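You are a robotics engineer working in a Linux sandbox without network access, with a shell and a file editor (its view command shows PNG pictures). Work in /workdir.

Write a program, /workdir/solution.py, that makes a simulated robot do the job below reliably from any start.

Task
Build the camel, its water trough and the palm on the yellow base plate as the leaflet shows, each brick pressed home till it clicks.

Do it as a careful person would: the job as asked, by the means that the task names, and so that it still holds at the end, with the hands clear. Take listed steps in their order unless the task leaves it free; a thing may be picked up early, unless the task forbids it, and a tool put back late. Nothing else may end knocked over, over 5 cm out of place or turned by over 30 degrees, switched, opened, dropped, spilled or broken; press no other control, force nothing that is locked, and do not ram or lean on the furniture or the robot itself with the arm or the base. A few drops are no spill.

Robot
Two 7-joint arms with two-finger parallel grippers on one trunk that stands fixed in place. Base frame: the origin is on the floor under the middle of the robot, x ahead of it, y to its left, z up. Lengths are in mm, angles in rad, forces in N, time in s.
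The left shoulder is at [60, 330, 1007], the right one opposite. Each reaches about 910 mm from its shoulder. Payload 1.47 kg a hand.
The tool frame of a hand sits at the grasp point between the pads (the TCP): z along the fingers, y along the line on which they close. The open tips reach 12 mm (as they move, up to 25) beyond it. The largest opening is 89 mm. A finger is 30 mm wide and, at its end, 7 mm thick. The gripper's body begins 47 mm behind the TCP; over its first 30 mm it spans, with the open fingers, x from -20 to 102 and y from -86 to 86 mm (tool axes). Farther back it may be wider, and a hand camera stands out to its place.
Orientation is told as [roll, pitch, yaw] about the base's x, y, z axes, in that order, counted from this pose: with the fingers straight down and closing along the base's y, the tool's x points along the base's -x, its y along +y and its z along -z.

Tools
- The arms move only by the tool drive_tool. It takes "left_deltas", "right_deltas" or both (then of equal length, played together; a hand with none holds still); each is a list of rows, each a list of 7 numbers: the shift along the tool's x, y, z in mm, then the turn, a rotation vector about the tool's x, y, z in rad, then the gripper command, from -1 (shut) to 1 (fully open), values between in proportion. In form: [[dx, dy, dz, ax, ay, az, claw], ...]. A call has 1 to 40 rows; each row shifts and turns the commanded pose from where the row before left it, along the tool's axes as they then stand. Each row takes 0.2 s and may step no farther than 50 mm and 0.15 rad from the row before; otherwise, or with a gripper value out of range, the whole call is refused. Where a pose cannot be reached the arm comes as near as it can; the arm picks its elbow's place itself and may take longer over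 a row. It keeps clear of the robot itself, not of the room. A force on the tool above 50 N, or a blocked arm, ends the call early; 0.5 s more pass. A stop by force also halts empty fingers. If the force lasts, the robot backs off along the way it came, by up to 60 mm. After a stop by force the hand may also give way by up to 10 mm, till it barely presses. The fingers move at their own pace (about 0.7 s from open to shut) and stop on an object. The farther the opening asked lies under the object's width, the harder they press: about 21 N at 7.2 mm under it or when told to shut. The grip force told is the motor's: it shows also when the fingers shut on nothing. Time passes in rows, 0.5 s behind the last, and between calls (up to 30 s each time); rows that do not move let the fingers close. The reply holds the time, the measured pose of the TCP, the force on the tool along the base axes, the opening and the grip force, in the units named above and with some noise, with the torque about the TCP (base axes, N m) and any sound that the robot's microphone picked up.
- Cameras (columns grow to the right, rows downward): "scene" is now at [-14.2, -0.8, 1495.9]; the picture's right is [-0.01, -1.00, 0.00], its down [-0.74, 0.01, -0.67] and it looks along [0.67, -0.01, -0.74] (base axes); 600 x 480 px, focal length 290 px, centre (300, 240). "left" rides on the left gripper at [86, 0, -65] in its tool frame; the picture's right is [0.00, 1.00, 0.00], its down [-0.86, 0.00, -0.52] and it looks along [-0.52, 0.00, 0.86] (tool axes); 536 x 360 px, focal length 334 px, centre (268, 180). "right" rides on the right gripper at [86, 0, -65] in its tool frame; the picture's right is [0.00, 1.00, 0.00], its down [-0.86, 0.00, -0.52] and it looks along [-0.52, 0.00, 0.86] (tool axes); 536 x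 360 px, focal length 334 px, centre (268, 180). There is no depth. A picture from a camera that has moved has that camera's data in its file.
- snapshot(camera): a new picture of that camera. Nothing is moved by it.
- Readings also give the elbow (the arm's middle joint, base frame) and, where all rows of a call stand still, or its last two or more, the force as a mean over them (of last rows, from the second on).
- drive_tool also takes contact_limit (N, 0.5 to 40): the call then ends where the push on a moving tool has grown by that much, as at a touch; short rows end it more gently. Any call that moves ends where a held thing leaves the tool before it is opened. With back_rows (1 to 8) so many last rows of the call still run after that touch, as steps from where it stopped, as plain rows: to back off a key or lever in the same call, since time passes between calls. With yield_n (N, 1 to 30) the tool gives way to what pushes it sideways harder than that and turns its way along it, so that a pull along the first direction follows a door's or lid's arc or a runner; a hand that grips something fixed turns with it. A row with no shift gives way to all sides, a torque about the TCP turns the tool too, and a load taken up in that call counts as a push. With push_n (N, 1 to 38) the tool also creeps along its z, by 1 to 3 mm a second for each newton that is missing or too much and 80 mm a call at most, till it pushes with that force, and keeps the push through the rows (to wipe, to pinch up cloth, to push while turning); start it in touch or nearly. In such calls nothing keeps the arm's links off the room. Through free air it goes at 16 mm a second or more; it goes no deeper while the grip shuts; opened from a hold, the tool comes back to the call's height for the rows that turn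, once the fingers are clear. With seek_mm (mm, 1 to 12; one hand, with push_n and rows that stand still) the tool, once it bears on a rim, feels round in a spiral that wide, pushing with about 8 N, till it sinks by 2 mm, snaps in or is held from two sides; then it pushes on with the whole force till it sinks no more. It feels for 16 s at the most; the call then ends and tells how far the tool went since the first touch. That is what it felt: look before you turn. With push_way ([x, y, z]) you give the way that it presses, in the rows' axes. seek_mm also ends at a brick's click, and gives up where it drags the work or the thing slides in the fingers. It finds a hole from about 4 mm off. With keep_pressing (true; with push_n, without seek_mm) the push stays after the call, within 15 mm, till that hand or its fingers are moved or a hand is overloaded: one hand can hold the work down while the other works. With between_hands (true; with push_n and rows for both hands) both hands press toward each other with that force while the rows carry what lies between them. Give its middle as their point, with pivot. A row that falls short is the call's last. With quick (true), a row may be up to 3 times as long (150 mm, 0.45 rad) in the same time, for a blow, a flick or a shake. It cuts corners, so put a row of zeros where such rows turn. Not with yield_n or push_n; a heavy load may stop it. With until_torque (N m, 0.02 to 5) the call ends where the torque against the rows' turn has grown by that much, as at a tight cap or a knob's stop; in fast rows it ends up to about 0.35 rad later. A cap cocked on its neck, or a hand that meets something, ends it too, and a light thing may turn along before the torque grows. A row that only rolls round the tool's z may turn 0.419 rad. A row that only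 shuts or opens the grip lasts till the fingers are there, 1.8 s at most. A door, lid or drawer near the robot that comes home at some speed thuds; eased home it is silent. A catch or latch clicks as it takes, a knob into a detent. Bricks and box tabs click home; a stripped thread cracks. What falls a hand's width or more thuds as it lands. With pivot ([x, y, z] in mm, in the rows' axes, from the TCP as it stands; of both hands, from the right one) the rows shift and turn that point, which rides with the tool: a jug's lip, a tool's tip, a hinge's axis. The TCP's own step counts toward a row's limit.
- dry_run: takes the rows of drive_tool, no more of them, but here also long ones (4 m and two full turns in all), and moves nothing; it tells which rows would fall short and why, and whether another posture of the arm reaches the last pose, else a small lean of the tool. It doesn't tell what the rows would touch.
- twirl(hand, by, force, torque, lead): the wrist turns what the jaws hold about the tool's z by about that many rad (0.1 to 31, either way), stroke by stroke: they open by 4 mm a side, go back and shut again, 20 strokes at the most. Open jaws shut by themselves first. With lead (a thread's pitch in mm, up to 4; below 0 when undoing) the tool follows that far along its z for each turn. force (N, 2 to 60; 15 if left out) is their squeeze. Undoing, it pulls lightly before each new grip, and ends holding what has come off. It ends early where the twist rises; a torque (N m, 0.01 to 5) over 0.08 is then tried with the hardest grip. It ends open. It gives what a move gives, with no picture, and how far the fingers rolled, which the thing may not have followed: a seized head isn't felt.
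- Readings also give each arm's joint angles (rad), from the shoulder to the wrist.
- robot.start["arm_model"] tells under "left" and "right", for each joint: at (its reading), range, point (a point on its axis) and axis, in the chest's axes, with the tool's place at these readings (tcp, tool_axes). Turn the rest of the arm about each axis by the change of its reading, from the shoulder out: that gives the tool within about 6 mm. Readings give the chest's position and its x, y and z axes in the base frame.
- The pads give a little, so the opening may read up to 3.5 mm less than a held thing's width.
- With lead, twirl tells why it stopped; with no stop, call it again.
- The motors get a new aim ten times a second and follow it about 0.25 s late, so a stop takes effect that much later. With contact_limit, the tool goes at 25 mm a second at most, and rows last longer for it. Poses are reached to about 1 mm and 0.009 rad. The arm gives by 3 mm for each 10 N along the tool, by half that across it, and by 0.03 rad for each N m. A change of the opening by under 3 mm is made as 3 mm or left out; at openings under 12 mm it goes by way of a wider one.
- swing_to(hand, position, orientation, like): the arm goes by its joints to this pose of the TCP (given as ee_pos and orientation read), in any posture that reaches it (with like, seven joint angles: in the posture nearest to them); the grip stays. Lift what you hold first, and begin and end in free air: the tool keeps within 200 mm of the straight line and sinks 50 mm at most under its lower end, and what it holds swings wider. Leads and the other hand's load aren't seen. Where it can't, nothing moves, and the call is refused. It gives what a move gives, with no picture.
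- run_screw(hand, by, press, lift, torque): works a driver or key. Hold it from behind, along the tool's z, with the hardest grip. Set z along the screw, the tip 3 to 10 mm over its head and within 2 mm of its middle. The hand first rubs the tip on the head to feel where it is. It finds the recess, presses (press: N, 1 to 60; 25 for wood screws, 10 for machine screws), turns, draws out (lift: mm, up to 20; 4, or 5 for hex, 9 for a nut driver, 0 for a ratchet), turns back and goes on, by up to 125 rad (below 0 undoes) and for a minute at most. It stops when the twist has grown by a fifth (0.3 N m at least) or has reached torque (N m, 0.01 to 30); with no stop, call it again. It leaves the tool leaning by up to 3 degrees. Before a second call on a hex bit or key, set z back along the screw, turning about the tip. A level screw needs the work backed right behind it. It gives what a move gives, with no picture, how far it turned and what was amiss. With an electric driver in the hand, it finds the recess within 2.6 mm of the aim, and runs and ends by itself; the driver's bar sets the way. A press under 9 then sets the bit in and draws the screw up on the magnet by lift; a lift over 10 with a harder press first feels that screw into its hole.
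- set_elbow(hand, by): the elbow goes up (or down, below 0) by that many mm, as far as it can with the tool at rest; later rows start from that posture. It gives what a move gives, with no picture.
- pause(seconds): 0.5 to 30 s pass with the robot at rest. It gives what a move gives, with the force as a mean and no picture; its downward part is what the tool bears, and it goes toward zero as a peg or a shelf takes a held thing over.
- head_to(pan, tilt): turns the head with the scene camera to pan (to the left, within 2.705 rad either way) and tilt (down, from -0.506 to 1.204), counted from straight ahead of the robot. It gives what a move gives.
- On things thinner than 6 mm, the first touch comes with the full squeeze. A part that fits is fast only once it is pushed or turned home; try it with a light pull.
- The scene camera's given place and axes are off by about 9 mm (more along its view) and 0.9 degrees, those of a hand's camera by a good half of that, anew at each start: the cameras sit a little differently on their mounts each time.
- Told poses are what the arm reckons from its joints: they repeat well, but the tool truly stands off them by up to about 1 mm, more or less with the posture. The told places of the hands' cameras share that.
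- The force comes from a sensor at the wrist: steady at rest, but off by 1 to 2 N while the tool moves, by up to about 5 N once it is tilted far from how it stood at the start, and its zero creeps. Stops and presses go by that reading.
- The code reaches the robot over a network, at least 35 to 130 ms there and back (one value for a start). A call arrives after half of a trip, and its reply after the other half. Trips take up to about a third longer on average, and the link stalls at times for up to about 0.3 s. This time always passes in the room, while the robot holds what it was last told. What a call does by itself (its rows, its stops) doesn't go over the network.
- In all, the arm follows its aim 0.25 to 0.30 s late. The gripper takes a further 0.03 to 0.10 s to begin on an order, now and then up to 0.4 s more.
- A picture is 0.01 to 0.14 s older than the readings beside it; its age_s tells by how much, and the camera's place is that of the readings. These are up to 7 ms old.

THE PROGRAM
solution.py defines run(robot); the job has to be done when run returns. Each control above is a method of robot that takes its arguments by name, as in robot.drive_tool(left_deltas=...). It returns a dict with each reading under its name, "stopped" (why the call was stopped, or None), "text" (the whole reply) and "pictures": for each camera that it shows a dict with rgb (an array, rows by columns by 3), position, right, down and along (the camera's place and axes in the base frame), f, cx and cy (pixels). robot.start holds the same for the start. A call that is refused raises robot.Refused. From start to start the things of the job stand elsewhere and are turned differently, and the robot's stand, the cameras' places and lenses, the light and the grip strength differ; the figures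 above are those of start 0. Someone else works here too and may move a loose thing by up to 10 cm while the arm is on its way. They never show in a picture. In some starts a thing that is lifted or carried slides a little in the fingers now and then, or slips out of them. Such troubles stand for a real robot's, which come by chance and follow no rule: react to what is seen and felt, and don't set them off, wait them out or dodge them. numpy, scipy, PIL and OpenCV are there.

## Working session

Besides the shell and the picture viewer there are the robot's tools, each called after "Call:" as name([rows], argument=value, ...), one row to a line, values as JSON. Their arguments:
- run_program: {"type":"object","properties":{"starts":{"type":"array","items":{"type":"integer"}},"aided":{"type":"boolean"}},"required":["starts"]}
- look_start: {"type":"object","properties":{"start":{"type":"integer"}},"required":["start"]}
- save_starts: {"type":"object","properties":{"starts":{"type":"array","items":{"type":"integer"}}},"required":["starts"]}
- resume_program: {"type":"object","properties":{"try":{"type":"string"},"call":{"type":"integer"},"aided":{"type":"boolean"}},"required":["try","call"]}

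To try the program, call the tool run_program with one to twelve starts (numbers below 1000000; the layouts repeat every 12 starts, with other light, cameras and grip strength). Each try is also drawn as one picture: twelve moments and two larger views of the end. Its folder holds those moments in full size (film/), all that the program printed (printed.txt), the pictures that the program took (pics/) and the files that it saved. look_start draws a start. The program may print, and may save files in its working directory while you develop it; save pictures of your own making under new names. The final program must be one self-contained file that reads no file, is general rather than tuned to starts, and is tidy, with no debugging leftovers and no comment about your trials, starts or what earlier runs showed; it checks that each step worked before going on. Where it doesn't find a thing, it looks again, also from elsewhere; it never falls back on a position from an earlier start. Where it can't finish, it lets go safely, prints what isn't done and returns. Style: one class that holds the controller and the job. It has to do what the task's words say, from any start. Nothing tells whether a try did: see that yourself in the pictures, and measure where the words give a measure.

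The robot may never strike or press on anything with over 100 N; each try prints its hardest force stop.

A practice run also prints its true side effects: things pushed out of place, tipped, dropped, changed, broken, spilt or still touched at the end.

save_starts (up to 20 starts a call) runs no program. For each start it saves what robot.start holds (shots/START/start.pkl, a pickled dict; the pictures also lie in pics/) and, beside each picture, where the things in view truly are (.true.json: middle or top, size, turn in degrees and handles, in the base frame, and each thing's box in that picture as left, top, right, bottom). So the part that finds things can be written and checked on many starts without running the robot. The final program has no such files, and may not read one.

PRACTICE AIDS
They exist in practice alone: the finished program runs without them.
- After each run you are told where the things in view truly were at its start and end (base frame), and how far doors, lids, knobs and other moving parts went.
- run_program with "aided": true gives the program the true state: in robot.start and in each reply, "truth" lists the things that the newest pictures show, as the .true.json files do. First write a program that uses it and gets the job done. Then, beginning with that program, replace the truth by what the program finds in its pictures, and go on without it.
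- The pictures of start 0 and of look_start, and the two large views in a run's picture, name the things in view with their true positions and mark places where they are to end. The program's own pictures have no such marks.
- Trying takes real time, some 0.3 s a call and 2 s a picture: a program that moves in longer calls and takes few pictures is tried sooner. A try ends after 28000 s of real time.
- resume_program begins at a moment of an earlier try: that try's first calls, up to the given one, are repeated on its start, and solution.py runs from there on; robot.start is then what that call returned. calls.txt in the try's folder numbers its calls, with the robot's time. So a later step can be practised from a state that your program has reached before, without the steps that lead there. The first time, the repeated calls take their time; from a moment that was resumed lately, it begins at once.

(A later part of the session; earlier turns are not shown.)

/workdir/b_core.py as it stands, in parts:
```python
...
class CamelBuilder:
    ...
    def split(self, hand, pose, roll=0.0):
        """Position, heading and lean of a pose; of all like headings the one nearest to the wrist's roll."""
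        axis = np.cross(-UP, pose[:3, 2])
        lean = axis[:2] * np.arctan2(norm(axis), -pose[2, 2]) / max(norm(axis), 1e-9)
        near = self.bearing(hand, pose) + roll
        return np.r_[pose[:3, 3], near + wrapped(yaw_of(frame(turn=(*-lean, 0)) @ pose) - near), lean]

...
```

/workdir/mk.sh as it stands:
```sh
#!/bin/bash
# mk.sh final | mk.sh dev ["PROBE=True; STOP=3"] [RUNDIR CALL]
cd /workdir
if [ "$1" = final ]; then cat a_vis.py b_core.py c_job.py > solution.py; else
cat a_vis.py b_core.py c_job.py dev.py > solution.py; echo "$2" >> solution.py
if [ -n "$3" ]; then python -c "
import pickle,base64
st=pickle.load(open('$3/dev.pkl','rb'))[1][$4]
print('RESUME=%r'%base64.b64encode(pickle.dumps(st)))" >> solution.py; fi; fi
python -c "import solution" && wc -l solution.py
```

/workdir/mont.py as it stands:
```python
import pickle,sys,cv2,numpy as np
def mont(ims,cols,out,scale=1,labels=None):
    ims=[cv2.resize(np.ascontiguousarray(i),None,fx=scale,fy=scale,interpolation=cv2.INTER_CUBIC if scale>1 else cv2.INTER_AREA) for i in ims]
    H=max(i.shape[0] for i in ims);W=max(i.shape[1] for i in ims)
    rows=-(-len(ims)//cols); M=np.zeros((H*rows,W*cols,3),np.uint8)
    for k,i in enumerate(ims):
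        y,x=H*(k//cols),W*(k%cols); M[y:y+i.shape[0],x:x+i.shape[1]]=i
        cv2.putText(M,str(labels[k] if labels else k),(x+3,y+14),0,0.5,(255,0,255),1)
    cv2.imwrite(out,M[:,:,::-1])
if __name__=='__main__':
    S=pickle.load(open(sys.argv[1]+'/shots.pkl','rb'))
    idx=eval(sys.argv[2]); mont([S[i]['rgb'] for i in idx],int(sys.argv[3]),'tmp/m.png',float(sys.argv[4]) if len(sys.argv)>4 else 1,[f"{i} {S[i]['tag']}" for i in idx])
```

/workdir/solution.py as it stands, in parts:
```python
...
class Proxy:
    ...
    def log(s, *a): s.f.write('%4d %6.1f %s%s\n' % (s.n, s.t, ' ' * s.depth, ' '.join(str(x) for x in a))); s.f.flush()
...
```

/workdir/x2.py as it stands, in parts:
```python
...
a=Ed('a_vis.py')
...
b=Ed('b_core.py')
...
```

```bash
cd /workdir && python sm.py 021; grep -v " \. [rl] \|LOOK" runs/021_start14/log.txt | grep -A12 "DEVSLIDE" | cut -c1-130 | grep -v "> line_up\|> standing\|> let_go\|< let_go\|> hangs"
```

```text
start14 t 601.5 step 9  | 5: HANG@22 aboveT | 6: sh swing pd HANG@73 aboveT | 7: HANG@108 aboveT
  14  374.2  DEVSLIDE [0.0 0.0 4.2 0.0 0.0 0.0]
  22  380.8  hold True [-0.66 -0.87 29.74] change [-0.07 -0.27 4.19 -0.05 -0.13 0.0] q 0.78
  22  380.8 < hangs_on True
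  27  386.2  model True [600.25 13.23 740.68 -0.11 -0.05 -89.49] q 0.70
  27  386.2 < standing_proud 2.57
  27  386.2 > press_from_above right [-16.0 0.0 73.84 180.0 0.0 0.0]
  35  395.5 < press_from_above True
  37  396.5  model True [599.23 13.01 740.91 -0.12 -0.01 -89.42] q 0.68
--
  65  445.6  DEVSLIDE [0.0 0.0 4.0 0.0 0.0 0.0]
  73  453.9  hold True [16.45 -0.59 29.18] change [-0.16 -0.06 3.97 -0.08 0.11 0.05] q 0.84
  73  453.9 < hangs_on True
  78  459.3  model True [598.34 14.8 740.36 -0.01 -0.0 -89.31] q 0.31
  78  459.3 < standing_proud 3.43
  78  459.3 > press_from_above left [-48.0 0.0 93.04 180.0 0.0 0.0]
  89  471.2 < press_from_above True
  91  472.3  model True [597.55 15.65 740.42 -0.01 0.01 -89.07] q 0.32
--
 102  486.9  DEVSLIDE [0.0 0.0 5.5 0.0 0.0 0.0]
 108  492.0  hold True [-0.23 -0.36 26.35] change [1.97 -0.04 3.72 0.02 -0.96 -0.03] q 0.75
 108  492.0 < hangs_on True
 113  497.2  model True [597.87 16.34 740.57 -0.05 0.03 -88.55] q 0.65
 113  497.2 < standing_proud 2.82
 113  497.2 > press_from_above left [-78.0 0.0 112.24 180.0 0.0 0.0]
 125  509.0 < press_from_above True
 127  510.1  model True [597.41 16.57 740.3 -0.06 0.03 -88.54] q 0.66
--
 141  531.4  DEVSLIDE [2.0 0.0 2.0 0.0 3.44 0.0]
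 149  538.2  hold True [-3.18 -0.46 29.9 ] change [1.31 -0.1 2.3 -0.1 3.43 0.09] q 0.75
 149  538.2 < hangs_on False
 152  540.6  hold True [-2.85 -0.57 29.98] change [0.36 -0.13 0.09 -0.04 -0.06 0.02] q 0.79
 152  540.6  model True [597.64 16.63 740.36 -0.07 -0.05 -88.48] q 0.81
 152  540.6 < line_up True
 152  540.6 > press left [595.76 62.11 833.89 -179.63 0.26 -88.1]
 163  550.5 < press True sunk 3.3 level -0.1
--
 182  576.0  DEVSLIDE [0.5 0.0 3.5 0.0 0.0 0.0]
 190  582.8  hold True [-0.99 -0.76 33.49] change [0.0 -0.24 3.98 -0.01 0.71 0.01] q 0.81
 190  582.8 < hangs_on False
 193  585.3  hold True [-0.82 -0.81 33.4 ] change [0.26 -0.04 -0.09 0.01 -0.15 -0.01] q 0.81
 193  585.3  model True [597.81 15.25 740.72 -0.06 -0.01 -89.18] q 0.76
 193  585.3 < line_up True
 193  585.3 > press right [596.86 29.79 837.67 -179.99 1.86 -89.09]
 207  597.6 < press True sunk 3.2 level 0.0
```

```bash
cd /workdir; python - <<'E'
import glob,re
for f in sorted(glob.glob('runs/018_start*/log.txt')):
    step=0; c={}; proud={}
    for l in open(f):
        if '== ADVANCE' in l: step=int(l.split()[5])
        c[step]=c.get(step,'')+''.join(w[0] for w in re.findall('click|pop',l) if '< ' not in l)
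        if '< standing_proud' in l: proud[step]=l.split()[-1]
    print(f[5:16],{k:v for k,v in c.items() if v!='c' and k},'proud6',proud.get(6),'max proud',max(map(float,proud.values())))
E
./mk.sh final; awk 'length>120{print FILENAME": "FNR}' a_vis.py b_core.py c_job.py; python -m pyflakes solution.py 2>&1 | head; python - <<'E'
import re,ast
s=open('/workdir/solution.py').read()
t=ast.parse(s)
names=[n.name for n in ast.walk(t) if isinstance(n,ast.FunctionDef)]+[a.asname or a.name for n in ast.walk(t) if isinstance(n,(ast.Import,ast.ImportFrom)) for a in n.names]+re.findall(r'\b[A-Z][A-Z_]+\b',s)
print([n for n in set(names) if len(re.findall(r'\b'+n+r'\b',s))<2])
E
```

```text
018_start12 {} proud6 -0.45 max proud 0.43
018_start13 {} proud6 -0.31 max proud 0.27
018_start14 {5: 'p'} proud6 None max proud 0.38
018_start15 {} proud6 -0.08 max proud 0.41
018_start16 {} proud6 -0.20 max proud 0.5
018_start17 {} proud6 -0.23 max proud 0.3
018_start18 {9: 'cpc'} proud6 -0.15 max proud 0.22
018_start19 {} proud6 -0.33 max proud 0.22
018_start20 {} proud6 -0.19 max proud 0.44
018_start21 {} proud6 -0.36 max proud 0.28
018_start22 {} proud6 -0.30 max proud 0.26
018_start23 {} proud6 -0.22 max proud 0.38
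1741 solution.py
python3.13: No module named pyflakes
['__init__', 'BORDER_REPLICATE', 'MORPH_ELLIPSE']
```

```bash
cd /workdir && mkdir -p v3 && cp a_vis.py b_core.py c_job.py dev.py v3/ && ./mk.sh dev "DROP=0"
```

```text
1862 solution.py
```

Call:
run_program(starts=[24,25,26,27,28,29,30,31,32,33,34,35])

```text
start 24: the program ran to its end; ended at 1123 s after 808 calls; force stops 0; side effects: none; picture: runs/022_start24/film.png
truly, at the start (base frame, mm): yellow base plate middle [703.0, -20.0, 745.0], turned -113.0 degrees; brown two-by-two brick middle [598.0, -106.0, 752.0], turned 91.0 degrees; brown two-by-two brick middle [632.0, -339.0, 752.0], turned -82.0 degrees; blue two-by-two brick middle [586.0, -197.0, 752.0], turned -76.0 degrees; orange two-by-two brick middle [758.0, 145.0, 752.0], turned -107.0 degrees; orange two-by-two brick middle [660.0, -197.0, 752.0], turned 97.0 degrees; orange two-by-eight brick middle [648.0, 274.0, 752.0], turned -97.0 degrees; orange two-by-two sloped brick middle [800.0, -174.0, 752.0], turned -70.0 degrees; red two-by-two brick middle [579.0, 357.0, 752.0], turned 107.0 degrees; orange two-by-two sloped brick middle [557.0, 294.0, 752.0], turned 94.0 degrees; orange two-by-two brick middle [690.0, -311.0, 752.0], turned -87.0 degrees; white two-by-two brick middle [637.0, -399.0, 752.0], turned -102.0 degrees; orange two-by-two brick middle [681.0, 467.0, 752.0], turned -113.0 degrees; orange two-by-three sloped brick middle [645.0, -463.0, 752.0], turned -108.0 degrees; brown two-by-two brick middle [724.0, 312.0, 752.0], turned 78.0 degrees; brown two-by-two brick middle [546.0, -322.0, 752.0], turned -83.0 degrees
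truly, at the end (base frame, mm): yellow base plate middle [586.0, 18.0, 745.0], turned -90.0 degrees; brown two-by-two brick middle [585.0, -78.0, 758.0], turned -90.0 degrees; blue two-by-two brick middle [586.0, -30.0, 758.0], turned -90.0 degrees; orange two-by-two brick middle [586.0, 2.0, 835.0], turned -90.0 degrees; orange two-by-two brick middle [586.0, 98.0, 777.0], turned 90.0 degrees; orange two-by-eight brick middle [586.0, 50.0, 797.0], turned -90.0 degrees; orange two-by-two sloped brick middle [586.0, 34.0, 816.0], turned -90.0 degrees; red two-by-two brick middle [586.0, 66.0, 816.0], turned 90.0 degrees; orange two-by-two sloped brick middle [586.0, 98.0, 816.0], turned 90.0 degrees; orange two-by-two brick middle [586.0, 34.0, 777.0], turned -90.0 degrees; white two-by-two brick middle [586.0, 66.0, 835.0], turned -90.0 degrees; orange two-by-two brick middle [586.0, 2.0, 816.0], turned -90.0 degrees; orange two-by-three sloped brick middle [586.0, -6.0, 854.0], turned -90.0 degrees; brown two-by-two brick middle [585.0, -78.0, 796.0], turned 90.0 degrees; brown two-by-two brick middle [586.0, 34.0, 758.0], turned -90.0 degrees; brown two-by-two brick middle [585.0, -78.0, 777.0], turned 0.0 degrees
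The camel, its trough and the palm are built.
built 20 calls 808 clock 1123.2 cpu 168

start 25: the program ran to its end; ended at 995 s after 752 calls; force stops 0; side effects: none; picture: runs/022_start25/film.png
truly, at the start (base frame, mm): yellow base plate middle [729.0, 21.0, 745.0], turned -96.0 degrees; brown two-by-two brick middle [617.0, -134.0, 752.0], turned 58.0 degrees; brown two-by-two brick middle [782.0, -197.0, 752.0], turned -60.0 degrees; blue two-by-two brick middle [599.0, -214.0, 752.0], turned -72.0 degrees; orange two-by-two brick middle [727.0, 248.0, 752.0], turned -92.0 degrees; orange two-by-two brick middle [804.0, -287.0, 752.0], turned 79.0 degrees; orange two-by-eight brick middle [639.0, 312.0, 752.0], turned -93.0 degrees; orange two-by-two sloped brick middle [700.0, -156.0, 752.0], turned -95.0 degrees; red two-by-two brick middle [545.0, 345.0, 752.0], turned 99.0 degrees; orange two-by-two sloped brick middle [573.0, 232.0, 752.0], turned 103.0 degrees; orange two-by-two brick middle [643.0, -277.0, 752.0], turned -96.0 degrees; white two-by-two brick middle [639.0, -346.0, 752.0], turned -58.0 degrees; orange two-by-two brick middle [639.0, 463.0, 752.0], turned -71.0 degrees; orange two-by-three sloped brick middle [666.0, -460.0, 752.0], turned -77.0 degrees; brown two-by-two brick middle [777.0, 302.0, 752.0], turned 89.0 degrees; brown two-by-two brick middle [545.0, -361.0, 752.0], turned -89.0 degrees
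truly, at the end (base frame, mm): yellow base plate middle [595.0, 21.0, 745.0], turned -90.0 degrees; blue two-by-two brick middle [595.0, -27.0, 758.0], turned -90.0 degrees; orange two-by-two brick middle [595.0, 5.0, 835.0], turned 90.0 degrees; orange two-by-eight brick middle [595.0, 53.0, 797.0], turned -90.0 degrees; orange two-by-two sloped brick middle [595.0, 37.0, 816.0], turned -90.0 degrees; orange two-by-two sloped brick middle [595.0, 101.0, 816.0], turned 90.0 degrees; white two-by-two brick middle [595.0, 69.0, 835.0], turned -90.0 degrees; orange two-by-three sloped brick middle [595.0, -3.0, 854.0], turned -90.0 degrees; brown two-by-two brick middle [595.0, -75.0, 777.0], turned 90.0 degrees; brown two-by-two brick middle [595.0, -75.0, 758.0], turned -90.0 degrees; brown two-by-two brick middle [595.0, -75.0, 797.0], turned 90.0 degrees; green two-by-four brick middle [595.0, -75.0, 854.0], turned 90.0 degrees; green two-by-four brick middle [595.0, -75.0, 835.0], turned -180.0 degrees; green two-by-two brick middle [595.0, -75.0, 873.0], turned 90.0 degrees
Looking again, because the orange 2x2 brick has slipped out of the right hand.
The camel, its trough and the palm are built.
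built 20 calls 752 clock 995.3 cpu 126

start 26: the program ran to its end; ended at 933 s after 705 calls; force stops 0; side effects: none; picture: runs/022_start26/film.png
truly, at the start (base frame, mm): yellow base plate middle [717.0, -10.0, 745.0], turned -122.0 degrees; brown two-by-two brick middle [651.0, -199.0, 752.0], turned 73.0 degrees; brown two-by-two brick middle [716.0, -377.0, 752.0], turned -67.0 degrees; blue two-by-two brick middle [570.0, -95.0, 752.0], turned -126.0 degrees; orange two-by-two brick middle [718.0, 232.0, 752.0], turned -76.0 degrees; orange two-by-two brick middle [736.0, -288.0, 752.0], turned 82.0 degrees; orange two-by-eight brick middle [773.0, 227.0, 752.0], turned -88.0 degrees; orange two-by-two sloped brick middle [732.0, -217.0, 752.0], turned -73.0 degrees; red two-by-two brick middle [590.0, 353.0, 752.0], turned 94.0 degrees; orange two-by-two sloped brick middle [658.0, 229.0, 752.0], turned 95.0 degrees; orange two-by-two brick middle [551.0, -208.0, 752.0], turned -70.0 degrees; white two-by-two brick middle [667.0, -307.0, 752.0], turned -90.0 degrees; orange two-by-two brick middle [643.0, 360.0, 752.0], turned -105.0 degrees; orange two-by-three sloped brick middle [572.0, -452.0, 752.0], turned -104.0 degrees; brown two-by-two brick middle [666.0, 289.0, 752.0], turned 86.0 degrees; brown two-by-two brick middle [588.0, -365.0, 752.0], turned -104.0 degrees
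truly, at the end (base frame, mm): yellow base plate middle [593.0, 13.0, 745.0], turned -92.0 degrees; brown two-by-two brick middle [591.0, -83.0, 777.0], turned -92.0 degrees; blue two-by-two brick middle [592.0, -35.0, 758.0], turned -92.0 degrees; orange two-by-two brick middle [593.0, -3.0, 816.0], turned -92.0 degrees; orange two-by-eight brick middle [594.0, 45.0, 797.0], turned -92.0 degrees; orange two-by-two sloped brick middle [594.0, 29.0, 816.0], turned -92.0 degrees; red two-by-two brick middle [595.0, 61.0, 816.0], turned -1.0 degrees; orange two-by-two sloped brick middle [595.0, 93.0, 816.0], turned 89.0 degrees; orange two-by-two brick middle [595.0, 93.0, 777.0], turned -92.0 degrees; white two-by-two brick middle [595.0, 61.0, 835.0], turned -92.0 degrees; orange two-by-two brick middle [593.0, -3.0, 835.0], turned -92.0 degrees; orange two-by-three sloped brick middle [593.0, -11.0, 854.0], turned -92.0 degrees; brown two-by-two brick middle [591.0, -83.0, 797.0], turned 88.0 degrees; brown two-by-two brick middle [591.0, -83.0, 758.0], turned -92.0 degrees; brown two-by-two brick middle [594.0, 29.0, 758.0], turned -91.0 degrees; brown two-by-two brick middle [590.0, -83.0, 816.0], turned 88.0 degrees
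The camel, its trough and the palm are built.
built 20 calls 705 clock 933.0 cpu 117

start 27: the program ran to its end; ended at 1008 s after 732 calls; force stops 0; side effects: none; picture: runs/022_start27/film.png
truly, at the start (base frame, mm): yellow base plate middle [678.0, -28.0, 745.0], turned -100.0 degrees; brown two-by-two brick middle [655.0, -213.0, 752.0], turned 96.0 degrees; brown two-by-two brick middle [639.0, -329.0, 752.0], turned -82.0 degrees; blue two-by-two brick middle [551.0, -176.0, 752.0], turned -88.0 degrees; orange two-by-two brick middle [764.0, 157.0, 752.0], turned -65.0 degrees; orange two-by-two brick middle [722.0, -275.0, 752.0], turned 83.0 degrees; orange two-by-eight brick middle [777.0, 316.0, 752.0], turned -79.0 degrees; orange two-by-two sloped brick middle [781.0, -230.0, 752.0], turned -124.0 degrees; red two-by-two brick middle [701.0, 413.0, 752.0], turned 125.0 degrees; orange two-by-two sloped brick middle [566.0, 285.0, 752.0], turned 101.0 degrees; orange two-by-two brick middle [635.0, -273.0, 752.0], turned -76.0 degrees; white two-by-two brick middle [646.0, -414.0, 752.0], turned -119.0 degrees; orange two-by-two brick middle [647.0, 363.0, 752.0], turned -93.0 degrees; orange two-by-three sloped brick middle [587.0, -410.0, 752.0], turned -97.0 degrees; brown two-by-two brick middle [673.0, 266.0, 752.0], turned 54.0 degrees; brown two-by-two brick middle [555.0, -350.0, 752.0], turned -73.0 degrees
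truly, at the end (base frame, mm): yellow base plate middle [604.0, -2.0, 745.0], turned -89.0 degrees; brown two-by-two brick middle [604.0, 14.0, 758.0], turned 91.0 degrees; brown two-by-two brick middle [605.0, -98.0, 758.0], turned -89.0 degrees; blue two-by-two brick middle [605.0, -50.0, 758.0], turned -89.0 degrees; orange two-by-two brick middle [604.0, -18.0, 835.0], turned -89.0 degrees; orange two-by-two brick middle [603.0, 78.0, 777.0], turned 91.0 degrees; orange two-by-eight brick middle [604.0, 30.0, 797.0], turned -89.0 degrees; orange two-by-two sloped brick middle [604.0, 14.0, 816.0], turned -89.0 degrees; red two-by-two brick middle [604.0, 46.0, 816.0], turned 91.0 degrees; orange two-by-two sloped brick middle [603.0, 78.0, 816.0], turned 91.0 degrees; orange two-by-two brick middle [604.0, 14.0, 777.0], turned -179.0 degrees; white two-by-two brick middle [604.0, 46.0, 835.0], turned -89.0 degrees; orange two-by-two brick middle [604.0, -18.0, 816.0], turned -89.0 degrees; orange two-by-three sloped brick middle [604.0, -26.0, 854.0], turned -89.0 degrees; brown two-by-two brick middle [605.0, -98.0, 797.0], turned 91.0 degrees; brown two-by-two brick middle [605.0, -98.0, 777.0], turned -89.0 degrees
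The camel, its trough and the palm are built.
built 20 calls 732 clock 1007.8 cpu 124

start 28: the program ran to its end; ended at 1058 s after 779 calls; force stops 0; side effects: none; picture: runs/022_start28/film.png
truly, at the start (base frame, mm): yellow base plate middle [717.0, -37.0, 745.0], turned -102.0 degrees; brown two-by-two brick middle [584.0, -99.0, 752.0], turned 63.0 degrees; brown two-by-two brick middle [636.0, -316.0, 752.0], turned -92.0 degrees; blue two-by-two brick middle [642.0, -190.0, 752.0], turned -107.0 degrees; orange two-by-two brick middle [708.0, 238.0, 752.0], turned -103.0 degrees; orange two-by-two brick middle [791.0, -266.0, 752.0], turned 63.0 degrees; orange two-by-eight brick middle [640.0, 232.0, 752.0], turned -93.0 degrees; orange two-by-two sloped brick middle [835.0, -85.0, 752.0], turned -116.0 degrees; red two-by-two brick middle [588.0, 337.0, 752.0], turned 90.0 degrees; orange two-by-two sloped brick middle [589.0, 265.0, 752.0], turned 95.0 degrees; orange two-by-two brick middle [677.0, -256.0, 752.0], turned -91.0 degrees; white two-by-two brick middle [609.0, -401.0, 752.0], turned -74.0 degrees; orange two-by-two brick middle [657.0, 387.0, 752.0], turned -103.0 degrees; orange two-by-three sloped brick middle [544.0, -413.0, 752.0], turned -88.0 degrees; brown two-by-two brick middle [784.0, 256.0, 752.0], turned 119.0 degrees; brown two-by-two brick middle [584.0, -336.0, 752.0], turned -76.0 degrees
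truly, at the end (base frame, mm): yellow base plate middle [591.0, 1.0, 745.0], turned -92.0 degrees; brown two-by-two brick middle [587.0, -95.0, 758.0], turned 178.0 degrees; blue two-by-two brick middle [589.0, -47.0, 758.0], turned -92.0 degrees; orange two-by-two brick middle [590.0, -15.0, 835.0], turned 88.0 degrees; orange two-by-eight brick middle [592.0, 33.0, 797.0], turned 88.0 degrees; orange two-by-two sloped brick middle [591.0, 17.0, 816.0], turned -92.0 degrees; orange two-by-two sloped brick middle [594.0, 81.0, 816.0], turned 88.0 degrees; white two-by-two brick middle [593.0, 49.0, 835.0], turned -92.0 degrees; orange two-by-two brick middle [590.0, -15.0, 816.0], turned -92.0 degrees; orange two-by-three sloped brick middle [590.0, -23.0, 854.0], turned -92.0 degrees; brown two-by-two brick middle [587.0, -95.0, 816.0], turned 88.0 degrees; brown two-by-two brick middle [587.0, -95.0, 777.0], turned -92.0 degrees; brown two-by-two brick middle [587.0, -95.0, 797.0], turned 88.0 degrees; green two-by-four brick middle [587.0, -95.0, 835.0], turned -2.0 degrees; green two-by-four brick middle [587.0, -95.0, 854.0], turned 88.0 degrees; green two-by-two brick middle [587.0, -95.0, 873.0], turned 88.0 degrees
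The camel, its trough and the palm are built.
built 20 calls 779 clock 1057.8 cpu 145

start 29: the program ran to its end; ended at 1130 s after 787 calls; force stops 0; side effects: none; picture: runs/022_start29/film.png
truly, at the start (base frame, mm): yellow base plate middle [684.0, 22.0, 745.0], turned -55.0 degrees; brown two-by-two brick middle [717.0, -146.0, 752.0], turned 80.0 degrees; brown two-by-two brick middle [641.0, -211.0, 752.0], turned -69.0 degrees; blue two-by-two brick middle [577.0, -125.0, 752.0], turned -93.0 degrees; orange two-by-two brick middle [719.0, 259.0, 752.0], turned -79.0 degrees; orange two-by-two brick middle [742.0, -272.0, 752.0], turned 97.0 degrees; orange two-by-eight brick middle [653.0, 233.0, 752.0], turned -96.0 degrees; orange two-by-two sloped brick middle [697.0, -216.0, 752.0], turned -83.0 degrees; red two-by-two brick middle [601.0, 340.0, 752.0], turned 83.0 degrees; orange two-by-two sloped brick middle [596.0, 271.0, 752.0], turned 77.0 degrees; orange two-by-two brick middle [651.0, -279.0, 752.0], turned -101.0 degrees; white two-by-two brick middle [702.0, -436.0, 752.0], turned -107.0 degrees; orange two-by-two brick middle [647.0, 444.0, 752.0], turned -101.0 degrees; orange two-by-three sloped brick middle [584.0, -399.0, 752.0], turned -69.0 degrees; brown two-by-two brick middle [783.0, 222.0, 752.0], turned 71.0 degrees; brown two-by-two brick middle [641.0, -334.0, 752.0], turned -71.0 degrees
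truly, at the end (base frame, mm): yellow base plate middle [588.0, 27.0, 745.0], turned -91.0 degrees; brown two-by-two brick middle [589.0, 107.0, 758.0], turned 89.0 degrees; brown two-by-two brick middle [588.0, 43.0, 758.0], turned -91.0 degrees; blue two-by-two brick middle [588.0, -21.0, 758.0], turned -91.0 degrees; orange two-by-two brick middle [589.0, 107.0, 777.0], turned -91.0 degrees; orange two-by-two brick middle [588.0, 11.0, 835.0], turned 90.0 degrees; orange two-by-eight brick middle [588.0, 59.0, 797.0], turned -91.0 degrees; orange two-by-two sloped brick middle [588.0, 43.0, 816.0], turned -91.0 degrees; red two-by-two brick middle [589.0, 75.0, 816.0], turned 89.0 degrees; orange two-by-two sloped brick middle [589.0, 107.0, 816.0], turned 89.0 degrees; orange two-by-two brick middle [588.0, 11.0, 816.0], turned -91.0 degrees; white two-by-two brick middle [589.0, 75.0, 835.0], turned -91.0 degrees; orange two-by-two brick middle [588.0, 43.0, 777.0], turned -90.0 degrees; orange two-by-three sloped brick middle [588.0, 3.0, 854.0], turned -90.0 degrees; brown two-by-two brick middle [587.0, -69.0, 797.0], turned -91.0 degrees; brown two-by-two brick middle [587.0, -69.0, 758.0], turned -91.0 degrees
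Looking again, because the brown 2x2 brick has slipped out of the right hand.
Looking again, because the orange 2x8 brick has slipped out of the left hand.
Looking again, because the brown 2x2 brick has slipped out of the left hand.
The camel, its trough and the palm are built.
built 20 calls 787 clock 1130.2 cpu 154

start 30: the program ran to its end; ended at 1052 s after 767 calls; force stops 0; side effects: none; picture: runs/022_start30/film.png
truly, at the start (base frame, mm): yellow base plate middle [682.0, 25.0, 745.0], turned -121.0 degrees; brown two-by-two brick middle [766.0, -192.0, 752.0], turned 99.0 degrees; brown two-by-two brick middle [643.0, -336.0, 752.0], turned -90.0 degrees; blue two-by-two brick middle [639.0, -216.0, 752.0], turned -97.0 degrees; orange two-by-two brick middle [764.0, 198.0, 752.0], turned -92.0 degrees; orange two-by-two brick middle [701.0, -258.0, 752.0], turned 128.0 degrees; orange two-by-eight brick middle [643.0, 226.0, 752.0], turned -82.0 degrees; orange two-by-two sloped brick middle [622.0, -154.0, 752.0], turned -53.0 degrees; red two-by-two brick middle [697.0, 383.0, 752.0], turned 88.0 degrees; orange two-by-two sloped brick middle [635.0, 340.0, 752.0], turned 74.0 degrees; orange two-by-two brick middle [564.0, -211.0, 752.0], turned -77.0 degrees; white two-by-two brick middle [639.0, -397.0, 752.0], turned -78.0 degrees; orange two-by-two brick middle [643.0, 442.0, 752.0], turned -78.0 degrees; orange two-by-three sloped brick middle [554.0, -406.0, 752.0], turned -95.0 degrees; brown two-by-two brick middle [710.0, 296.0, 752.0], turned 103.0 degrees; brown two-by-two brick middle [579.0, -316.0, 752.0], turned -84.0 degrees
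truly, at the end (base frame, mm): yellow base plate middle [602.0, 11.0, 745.0], turned -92.0 degrees; blue two-by-two brick middle [601.0, -37.0, 758.0], turned -92.0 degrees; orange two-by-two brick middle [603.0, 27.0, 777.0], turned 88.0 degrees; orange two-by-eight brick middle [604.0, 43.0, 796.0], turned -92.0 degrees; orange two-by-two sloped brick middle [603.0, 26.0, 816.0], turned -92.0 degrees; red two-by-two brick middle [604.0, 59.0, 816.0], turned 88.0 degrees; orange two-by-two sloped brick middle [605.0, 90.0, 816.0], turned 88.0 degrees; white two-by-two brick middle [604.0, 58.0, 835.0], turned -92.0 degrees; orange two-by-two brick middle [602.0, -5.0, 835.0], turned -92.0 degrees; orange two-by-three sloped brick middle [601.0, -13.0, 854.0], turned -92.0 degrees; brown two-by-two brick middle [599.0, -85.0, 777.0], turned 88.0 degrees; brown two-by-two brick middle [599.0, -85.0, 758.0], turned -92.0 degrees; brown two-by-two brick middle [599.0, -85.0, 796.0], turned 88.0 degrees; green two-by-four brick middle [598.0, -85.0, 854.0], turned 88.0 degrees; green two-by-four brick middle [598.0, -85.0, 835.0], turned -2.0 degrees; green two-by-two brick middle [598.0, -85.0, 873.0], turned 88.0 degrees
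The camel, its trough and the palm are built.
built 20 calls 767 clock 1051.5 cpu 124

start 31: the program ran to its end; ended at 1130 s after 797 calls; force stops 0; side effects: none; picture: runs/022_start31/film.png
truly, at the start (base frame, mm): yellow base plate middle [712.0, 13.0, 745.0], turned -88.0 degrees; brown two-by-two brick middle [589.0, -147.0, 752.0], turned 102.0 degrees; blue two-by-two brick middle [601.0, -92.0, 752.0], turned -99.0 degrees; orange two-by-two brick middle [694.0, 190.0, 752.0], turned -65.0 degrees; orange two-by-two brick middle [712.0, -141.0, 752.0], turned 101.0 degrees; orange two-by-eight brick middle [641.0, 308.0, 752.0], turned -86.0 degrees; orange two-by-two sloped brick middle [649.0, -181.0, 752.0], turned -100.0 degrees; red two-by-two brick middle [558.0, 328.0, 752.0], turned 89.0 degrees; orange two-by-two sloped brick middle [564.0, 245.0, 752.0], turned 56.0 degrees; orange two-by-two brick middle [642.0, -244.0, 752.0], turned -64.0 degrees; white two-by-two brick middle [630.0, -418.0, 752.0], turned -96.0 degrees; orange two-by-two brick middle [690.0, 441.0, 752.0], turned -100.0 degrees; orange two-by-three sloped brick middle [567.0, -394.0, 752.0], turned -95.0 degrees; brown two-by-two brick middle [772.0, 279.0, 752.0], turned 111.0 degrees; brown two-by-two brick middle [629.0, -331.0, 752.0], turned -51.0 degrees; brown two-by-two brick middle [605.0, 183.0, 752.0], turned -57.0 degrees
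truly, at the end (base frame, mm): yellow base plate middle [592.0, 14.0, 745.0], turned -88.0 degrees; brown two-by-two brick middle [590.0, 94.0, 758.0], turned 92.0 degrees; brown two-by-two brick middle [595.0, -82.0, 777.0], turned -88.0 degrees; blue two-by-two brick middle [593.0, -34.0, 758.0], turned -88.0 degrees; orange two-by-two brick middle [590.0, 94.0, 777.0], turned -88.0 degrees; orange two-by-eight brick middle [591.0, 46.0, 797.0], turned -88.0 degrees; orange two-by-two sloped brick middle [591.0, 30.0, 816.0], turned -88.0 degrees; orange two-by-two sloped brick middle [590.0, 94.0, 816.0], turned 92.0 degrees; orange two-by-two brick middle [592.0, -2.0, 816.0], turned -88.0 degrees; white two-by-two brick middle [591.0, 62.0, 835.0], turned -88.0 degrees; orange two-by-three sloped brick middle [593.0, -10.0, 854.0], turned -88.0 degrees; brown two-by-two brick middle [595.0, -82.0, 758.0], turned -88.0 degrees; brown two-by-two brick middle [594.0, -82.0, 796.0], turned 92.0 degrees; green two-by-four brick middle [594.0, -82.0, 854.0], turned 92.0 degrees; green two-by-four brick middle [594.0, -82.0, 835.0], turned 2.0 degrees; green two-by-two brick middle [594.0, -82.0, 873.0], turned 92.0 degrees
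Looking again, because the orange 2x2 brick has slipped out of the right hand.
The camel, its trough and the palm are built.
built 20 calls 797 clock 1129.7 cpu 142

start 32: the program ran to its end; ended at 1064 s after 775 calls; force stops 0; side effects: none; picture: runs/022_start32/film.png
truly, at the start (base frame, mm): yellow base plate middle [689.0, 1.0, 745.0], turned -97.0 degrees; brown two-by-two brick middle [559.0, -128.0, 752.0], turned 68.0 degrees; brown two-by-two brick middle [705.0, -320.0, 752.0], turned -117.0 degrees; blue two-by-two brick middle [561.0, -202.0, 752.0], turned -71.0 degrees; orange two-by-two brick middle [783.0, 135.0, 752.0], turned -72.0 degrees; orange two-by-two brick middle [764.0, -200.0, 752.0], turned 95.0 degrees; orange two-by-eight brick middle [638.0, 255.0, 752.0], turned -92.0 degrees; orange two-by-two sloped brick middle [830.0, -192.0, 752.0], turned -92.0 degrees; red two-by-two brick middle [569.0, 336.0, 752.0], turned 64.0 degrees; orange two-by-two sloped brick middle [570.0, 217.0, 752.0], turned 83.0 degrees; orange two-by-two brick middle [654.0, -221.0, 752.0], turned -113.0 degrees; white two-by-two brick middle [615.0, -394.0, 752.0], turned -92.0 degrees; orange two-by-two brick middle [665.0, 452.0, 752.0], turned -78.0 degrees; orange two-by-three sloped brick middle [549.0, -441.0, 752.0], turned -83.0 degrees; brown two-by-two brick middle [738.0, 250.0, 752.0], turned 57.0 degrees; brown two-by-two brick middle [597.0, -342.0, 752.0], turned -76.0 degrees
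truly, at the end (base frame, mm): yellow base plate middle [593.0, 36.0, 745.0], turned -90.0 degrees; brown two-by-two brick middle [594.0, 116.0, 758.0], turned 89.0 degrees; brown two-by-two brick middle [592.0, -60.0, 758.0], turned -90.0 degrees; blue two-by-two brick middle [593.0, -12.0, 758.0], turned -90.0 degrees; orange two-by-two brick middle [593.0, 20.0, 835.0], turned -90.0 degrees; orange two-by-two brick middle [593.0, 52.0, 777.0], turned 90.0 degrees; orange two-by-eight brick middle [593.0, 68.0, 797.0], turned -90.0 degrees; orange two-by-two sloped brick middle [593.0, 52.0, 816.0], turned -90.0 degrees; red two-by-two brick middle [594.0, 84.0, 816.0], turned 90.0 degrees; orange two-by-two sloped brick middle [594.0, 116.0, 816.0], turned 90.0 degrees; orange two-by-two brick middle [594.0, 116.0, 777.0], turned -91.0 degrees; white two-by-two brick middle [594.0, 84.0, 835.0], turned -90.0 degrees; orange two-by-two brick middle [593.0, 20.0, 816.0], turned -90.0 degrees; orange two-by-three sloped brick middle [593.0, 12.0, 854.0], turned -90.0 degrees; brown two-by-two brick middle [592.0, -60.0, 777.0], turned 90.0 degrees; brown two-by-two brick middle [593.0, 52.0, 758.0], turned -90.0 degrees
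The camel, its trough and the palm are built.
built 20 calls 775 clock 1063.9 cpu 136

start 33: the program ran to its end; ended at 1022 s after 767 calls; force stops 0; side effects: none; picture: runs/022_start33/film.png
truly, at the start (base frame, mm): yellow base plate middle [688.0, -26.0, 745.0], turned -111.0 degrees; brown two-by-two brick middle [774.0, -199.0, 752.0], turned 93.0 degrees; brown two-by-two brick middle [652.0, -318.0, 752.0], turned -98.0 degrees; blue two-by-two brick middle [571.0, -99.0, 752.0], turned -96.0 degrees; orange two-by-two brick middle [730.0, 147.0, 752.0], turned -66.0 degrees; orange two-by-two brick middle [710.0, -261.0, 752.0], turned 103.0 degrees; orange two-by-eight brick middle [653.0, 307.0, 752.0], turned -91.0 degrees; orange two-by-two sloped brick middle [808.0, -110.0, 752.0], turned -108.0 degrees; red two-by-two brick middle [575.0, 336.0, 752.0], turned 95.0 degrees; orange two-by-two sloped brick middle [551.0, 282.0, 752.0], turned 81.0 degrees; orange two-by-two brick middle [603.0, -187.0, 752.0], turned -125.0 degrees; white two-by-two brick middle [638.0, -374.0, 752.0], turned -92.0 degrees; orange two-by-two brick middle [670.0, 414.0, 752.0], turned -104.0 degrees; orange two-by-three sloped brick middle [701.0, -424.0, 752.0], turned -73.0 degrees; brown two-by-two brick middle [645.0, 195.0, 752.0], turned 120.0 degrees; brown two-by-two brick middle [714.0, -357.0, 752.0], turned -93.0 degrees
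truly, at the end (base frame, mm): yellow base plate middle [595.0, 0.0, 745.0], turned -91.0 degrees; brown two-by-two brick middle [594.0, -96.0, 816.0], turned 89.0 degrees; brown two-by-two brick middle [595.0, 16.0, 758.0], turned -91.0 degrees; blue two-by-two brick middle [595.0, -48.0, 758.0], turned -91.0 degrees; orange two-by-two brick middle [595.0, -16.0, 816.0], turned -91.0 degrees; orange two-by-two brick middle [595.0, 16.0, 777.0], turned 89.0 degrees; orange two-by-eight brick middle [596.0, 32.0, 797.0], turned -91.0 degrees; orange two-by-two sloped brick middle [595.0, 16.0, 816.0], turned -91.0 degrees; red two-by-two brick middle [596.0, 48.0, 816.0], turned 89.0 degrees; orange two-by-two sloped brick middle [596.0, 80.0, 816.0], turned 89.0 degrees; orange two-by-two brick middle [596.0, 80.0, 777.0], turned -91.0 degrees; white two-by-two brick middle [596.0, 48.0, 835.0], turned -91.0 degrees; orange two-by-two brick middle [595.0, -16.0, 835.0], turned -91.0 degrees; orange two-by-three sloped brick middle [595.0, -24.0, 854.0], turned -91.0 degrees; brown two-by-two brick middle [594.0, -96.0, 777.0], turned 89.0 degrees; brown two-by-two brick middle [594.0, -96.0, 758.0], turned -91.0 degrees
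The camel, its trough and the palm are built.
built 20 calls 767 clock 1022.1 cpu 137

start 34: the program ran to its end; ended at 1128 s after 821 calls; force stops 0; side effects: none; picture: runs/022_start34/film.png
truly, at the start (base frame, mm): yellow base plate middle [665.0, -3.0, 745.0], turned -91.0 degrees; brown two-by-two brick middle [557.0, -139.0, 752.0], turned 68.0 degrees; brown two-by-two brick middle [683.0, -346.0, 752.0], turned -83.0 degrees; blue two-by-two brick middle [624.0, -219.0, 752.0], turned -89.0 degrees; orange two-by-two brick middle [751.0, 125.0, 752.0], turned -123.0 degrees; orange two-by-two brick middle [710.0, -266.0, 752.0], turned 98.0 degrees; orange two-by-eight brick middle [642.0, 298.0, 752.0], turned -91.0 degrees; orange two-by-two sloped brick middle [746.0, -116.0, 752.0], turned -89.0 degrees; red two-by-two brick middle [550.0, 332.0, 752.0], turned 102.0 degrees; orange two-by-two sloped brick middle [563.0, 230.0, 752.0], turned 59.0 degrees; orange two-by-two brick middle [643.0, -270.0, 752.0], turned -89.0 degrees; white two-by-two brick middle [594.0, -395.0, 752.0], turned -102.0 degrees; orange two-by-two brick middle [782.0, 358.0, 752.0], turned -75.0 degrees; orange two-by-three sloped brick middle [706.0, -406.0, 752.0], turned -103.0 degrees; brown two-by-two brick middle [830.0, 300.0, 752.0], turned 62.0 degrees; brown two-by-two brick middle [576.0, -337.0, 752.0], turned -99.0 degrees
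truly, at the end (base frame, mm): yellow base plate middle [593.0, 18.0, 745.0], turned -90.0 degrees; brown two-by-two brick middle [593.0, -78.0, 777.0], turned -90.0 degrees; blue two-by-two brick middle [593.0, -30.0, 758.0], turned -90.0 degrees; orange two-by-two brick middle [593.0, 2.0, 816.0], turned -90.0 degrees; orange two-by-two brick middle [593.0, 34.0, 777.0], turned 90.0 degrees; orange two-by-eight brick middle [593.0, 50.0, 797.0], turned -90.0 degrees; orange two-by-two sloped brick middle [593.0, 34.0, 816.0], turned -90.0 degrees; orange two-by-two sloped brick middle [592.0, 98.0, 816.0], turned 90.0 degrees; white two-by-two brick middle [592.0, 66.0, 835.0], turned -90.0 degrees; orange two-by-two brick middle [593.0, 2.0, 835.0], turned -90.0 degrees; orange two-by-three sloped brick middle [593.0, -6.0, 854.0], turned -90.0 degrees; brown two-by-two brick middle [593.0, -78.0, 816.0], turned 90.0 degrees; brown two-by-two brick middle [593.0, -78.0, 758.0], turned -90.0 degrees; brown two-by-two brick middle [593.0, 34.0, 758.0], turned -90.0 degrees; brown two-by-two brick middle [593.0, -78.0, 797.0], turned 90.0 degrees; green two-by-four brick middle [593.0, -78.0, 835.0], turned 0.0 degrees
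The camel, its trough and the palm are built.
built 20 calls 821 clock 1128.3 cpu 141

start 35: the program ran to its end; ended at 1053 s after 754 calls; force stops 0; side effects: none; picture: runs/022_start35/film.png
truly, at the start (base frame, mm): yellow base plate middle [701.0, 30.0, 745.0], turned -53.0 degrees; brown two-by-two brick middle [656.0, -188.0, 752.0], turned 127.0 degrees; brown two-by-two brick middle [667.0, -338.0, 752.0], turned -70.0 degrees; blue two-by-two brick middle [562.0, -101.0, 752.0], turned -65.0 degrees; orange two-by-two brick middle [705.0, 172.0, 752.0], turned -83.0 degrees; orange two-by-two brick middle [819.0, -276.0, 752.0], turned 119.0 degrees; orange two-by-eight brick middle [638.0, 314.0, 752.0], turned -89.0 degrees; orange two-by-two sloped brick middle [772.0, -137.0, 752.0], turned -95.0 degrees; red two-by-two brick middle [545.0, 345.0, 752.0], turned 100.0 degrees; orange two-by-two sloped brick middle [610.0, 184.0, 752.0], turned 121.0 degrees; orange two-by-two brick middle [756.0, -264.0, 752.0], turned -115.0 degrees; white two-by-two brick middle [689.0, -280.0, 752.0], turned -52.0 degrees; orange two-by-two brick middle [710.0, 431.0, 752.0], turned -90.0 degrees; orange two-by-three sloped brick middle [552.0, -392.0, 752.0], turned -91.0 degrees; brown two-by-two brick middle [789.0, 241.0, 752.0], turned 72.0 degrees; brown two-by-two brick middle [554.0, -329.0, 752.0], turned -81.0 degrees
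truly, at the end (base frame, mm): yellow base plate middle [584.0, 17.0, 745.0], turned -89.0 degrees; brown two-by-two brick middle [585.0, -79.0, 777.0], turned -89.0 degrees; blue two-by-two brick middle [585.0, -31.0, 758.0], turned -89.0 degrees; orange two-by-two brick middle [583.0, 97.0, 777.0], turned -89.0 degrees; orange two-by-two brick middle [585.0, 1.0, 835.0], turned 91.0 degrees; orange two-by-eight brick middle [584.0, 49.0, 797.0], turned -89.0 degrees; orange two-by-two sloped brick middle [584.0, 33.0, 816.0], turned -89.0 degrees; red two-by-two brick middle [584.0, 65.0, 816.0], turned 91.0 degrees; orange two-by-two sloped brick middle [583.0, 97.0, 816.0], turned 91.0 degrees; orange two-by-two brick middle [585.0, 1.0, 816.0], turned -89.0 degrees; white two-by-two brick middle [584.0, 65.0, 835.0], turned -89.0 degrees; orange two-by-two brick middle [584.0, 33.0, 777.0], turned -89.0 degrees; orange two-by-three sloped brick middle [585.0, -7.0, 854.0], turned -89.0 degrees; brown two-by-two brick middle [585.0, -79.0, 758.0], turned -89.0 degrees; brown two-by-two brick middle [583.0, 97.0, 758.0], turned -89.0 degrees; brown two-by-two brick middle [585.0, -79.0, 797.0], turned 91.0 degrees
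The camel, its trough and the palm are built.
built 20 calls 754 clock 1052.9 cpu 135
```

```bash
cd /workdir; ./mk.sh final; python sm.py 022; cat > fin.py <<'E'
"last hand picture of each try of a run, cropped on the yellow plate"
import sys,glob,cv2,numpy as np
from mont import mont
ims=[];lab=[]
for d in sorted(glob.glob(f'runs/{sys.argv[1]}_start*'),key=lambda f:int(f.split('start')[1])):
    f=max(glob.glob(d+'/pics/*t.png'),key=lambda f:int(f.split('/')[-1].split('_')[0]))
    im=cv2.imread(f)[:,:,::-1]; ims.append(cv2.resize(im[80:290,130:410],None,fx=1.85,fy=1.85,interpolation=cv2.INTER_CUBIC)); lab.append(d[9:])
mont(ims,3,'tmp/m.png',1,lab)
E
python fin.py 022
```

```text
1741 solution.py
start24 t 1111.1 step 20  | 0: swing | 1: find@62 SURVEY@65 SURVEY@75 find@85 SURVEY@88 find@98 SURVEY@101 sh find@113 seekT PICKF@119 find@119 SURVEY@122 find@131 SURVEY@134 S bring | 6: miss(0.7,3.4) aboveT | 9: S | 12: S | 20: find@804
start25 t 985.1 step 20  | 0: swing | 1: S bring | 6: miss(0.2,3.4) aboveT | 12: S LOSE@454 find@456 seekT | 14: swing | 17: S | 20: find@748
start26 t 922.7 step 20  | 0: swing | 1: S bring | 6: swing miss(0.7,3.3) aboveT | 19: S | 20: find@701
start27 t 997.5 step 20  | 0: swing | 1: bring | 6: miss(0.8,3.0) aboveT | 9: S | 12: S | 14: miss(-0.1,5.2) | 19: S | 20: find@728
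start28 t 1047.3 step 20  | 0: swing | 1: find@59 SURVEY@62 SURVEY@72 S bring | 6: miss(0.1,3.8) aboveT | 8: POP@347 aboveT | 9: S | 11: swing | 12: S | 17: S | 20: miss(-0.1,4.5) find@775
start29 t 1120.2 step 20  | 1: bring swing | 2: LOSE@109 find@111 strayT S | 6: LOSE@260 find@262 seekT miss(0.4,3.4) aboveT | 17: S LOSE@625 find@627 seekT S | 19: S | 20: find@783
start30 t 1041.0 step 20  | 0: swing | 1: bring | 6: miss(0.2,3.5) aboveT | 7: miss(0.0,4.8) miss(-0.1,4.5) miss(4.2,-0.2) aboveT | 16: miss(0.1,4.4) | 17: S | 19: sh swing pd | 20: find@763
start31 t 1118.7 step 20  | 1: find@61 SURVEY@64 S bring | 4: LOSE@201 find@203 seekT | 6: miss(0.8,3.2) aboveT | 9: miss(2.8,0.4) aboveT | 18: S | 19: S | 20: miss(0.0,4.7) miss(0.1,3.8) find@793
start32 t 1053.6 step 20  | 0: swing | 1: S bring | 2: miss(0.1,4.3) | 6: miss(0.2,3.6) aboveT | 9: S | 12: S | 18: S | 19: S | 20: find@771
start33 t 1011.0 step 20  | 0: swing | 1: S bring | 6: miss(0.5,3.1) aboveT | 8: miss(0.1,4.2) | 9: sh PICKF@352 S | 11: swing | 14: miss(0.0,4.5) | 17: S | 19: S | 20: find@763
start34 t 1118.3 step 20  | 0: swing | 1: find@62 SURVEY@65 SURVEY@75 find@85 SURVEY@88 SURVEY@98 bring | 6: miss(0.7,3.2) aboveT | 8: miss(0.1,3.9) | 9: S | 11: S | 12: S | 17: S | 19: S | 20: find@817
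start35 t 1041.9 step 20  | 0: swing | 1: S S bring | 6: miss(0.8,3.6) aboveT | 9: S | 12: S | 17: S | 19: sh swing pd | 20: find@750
```

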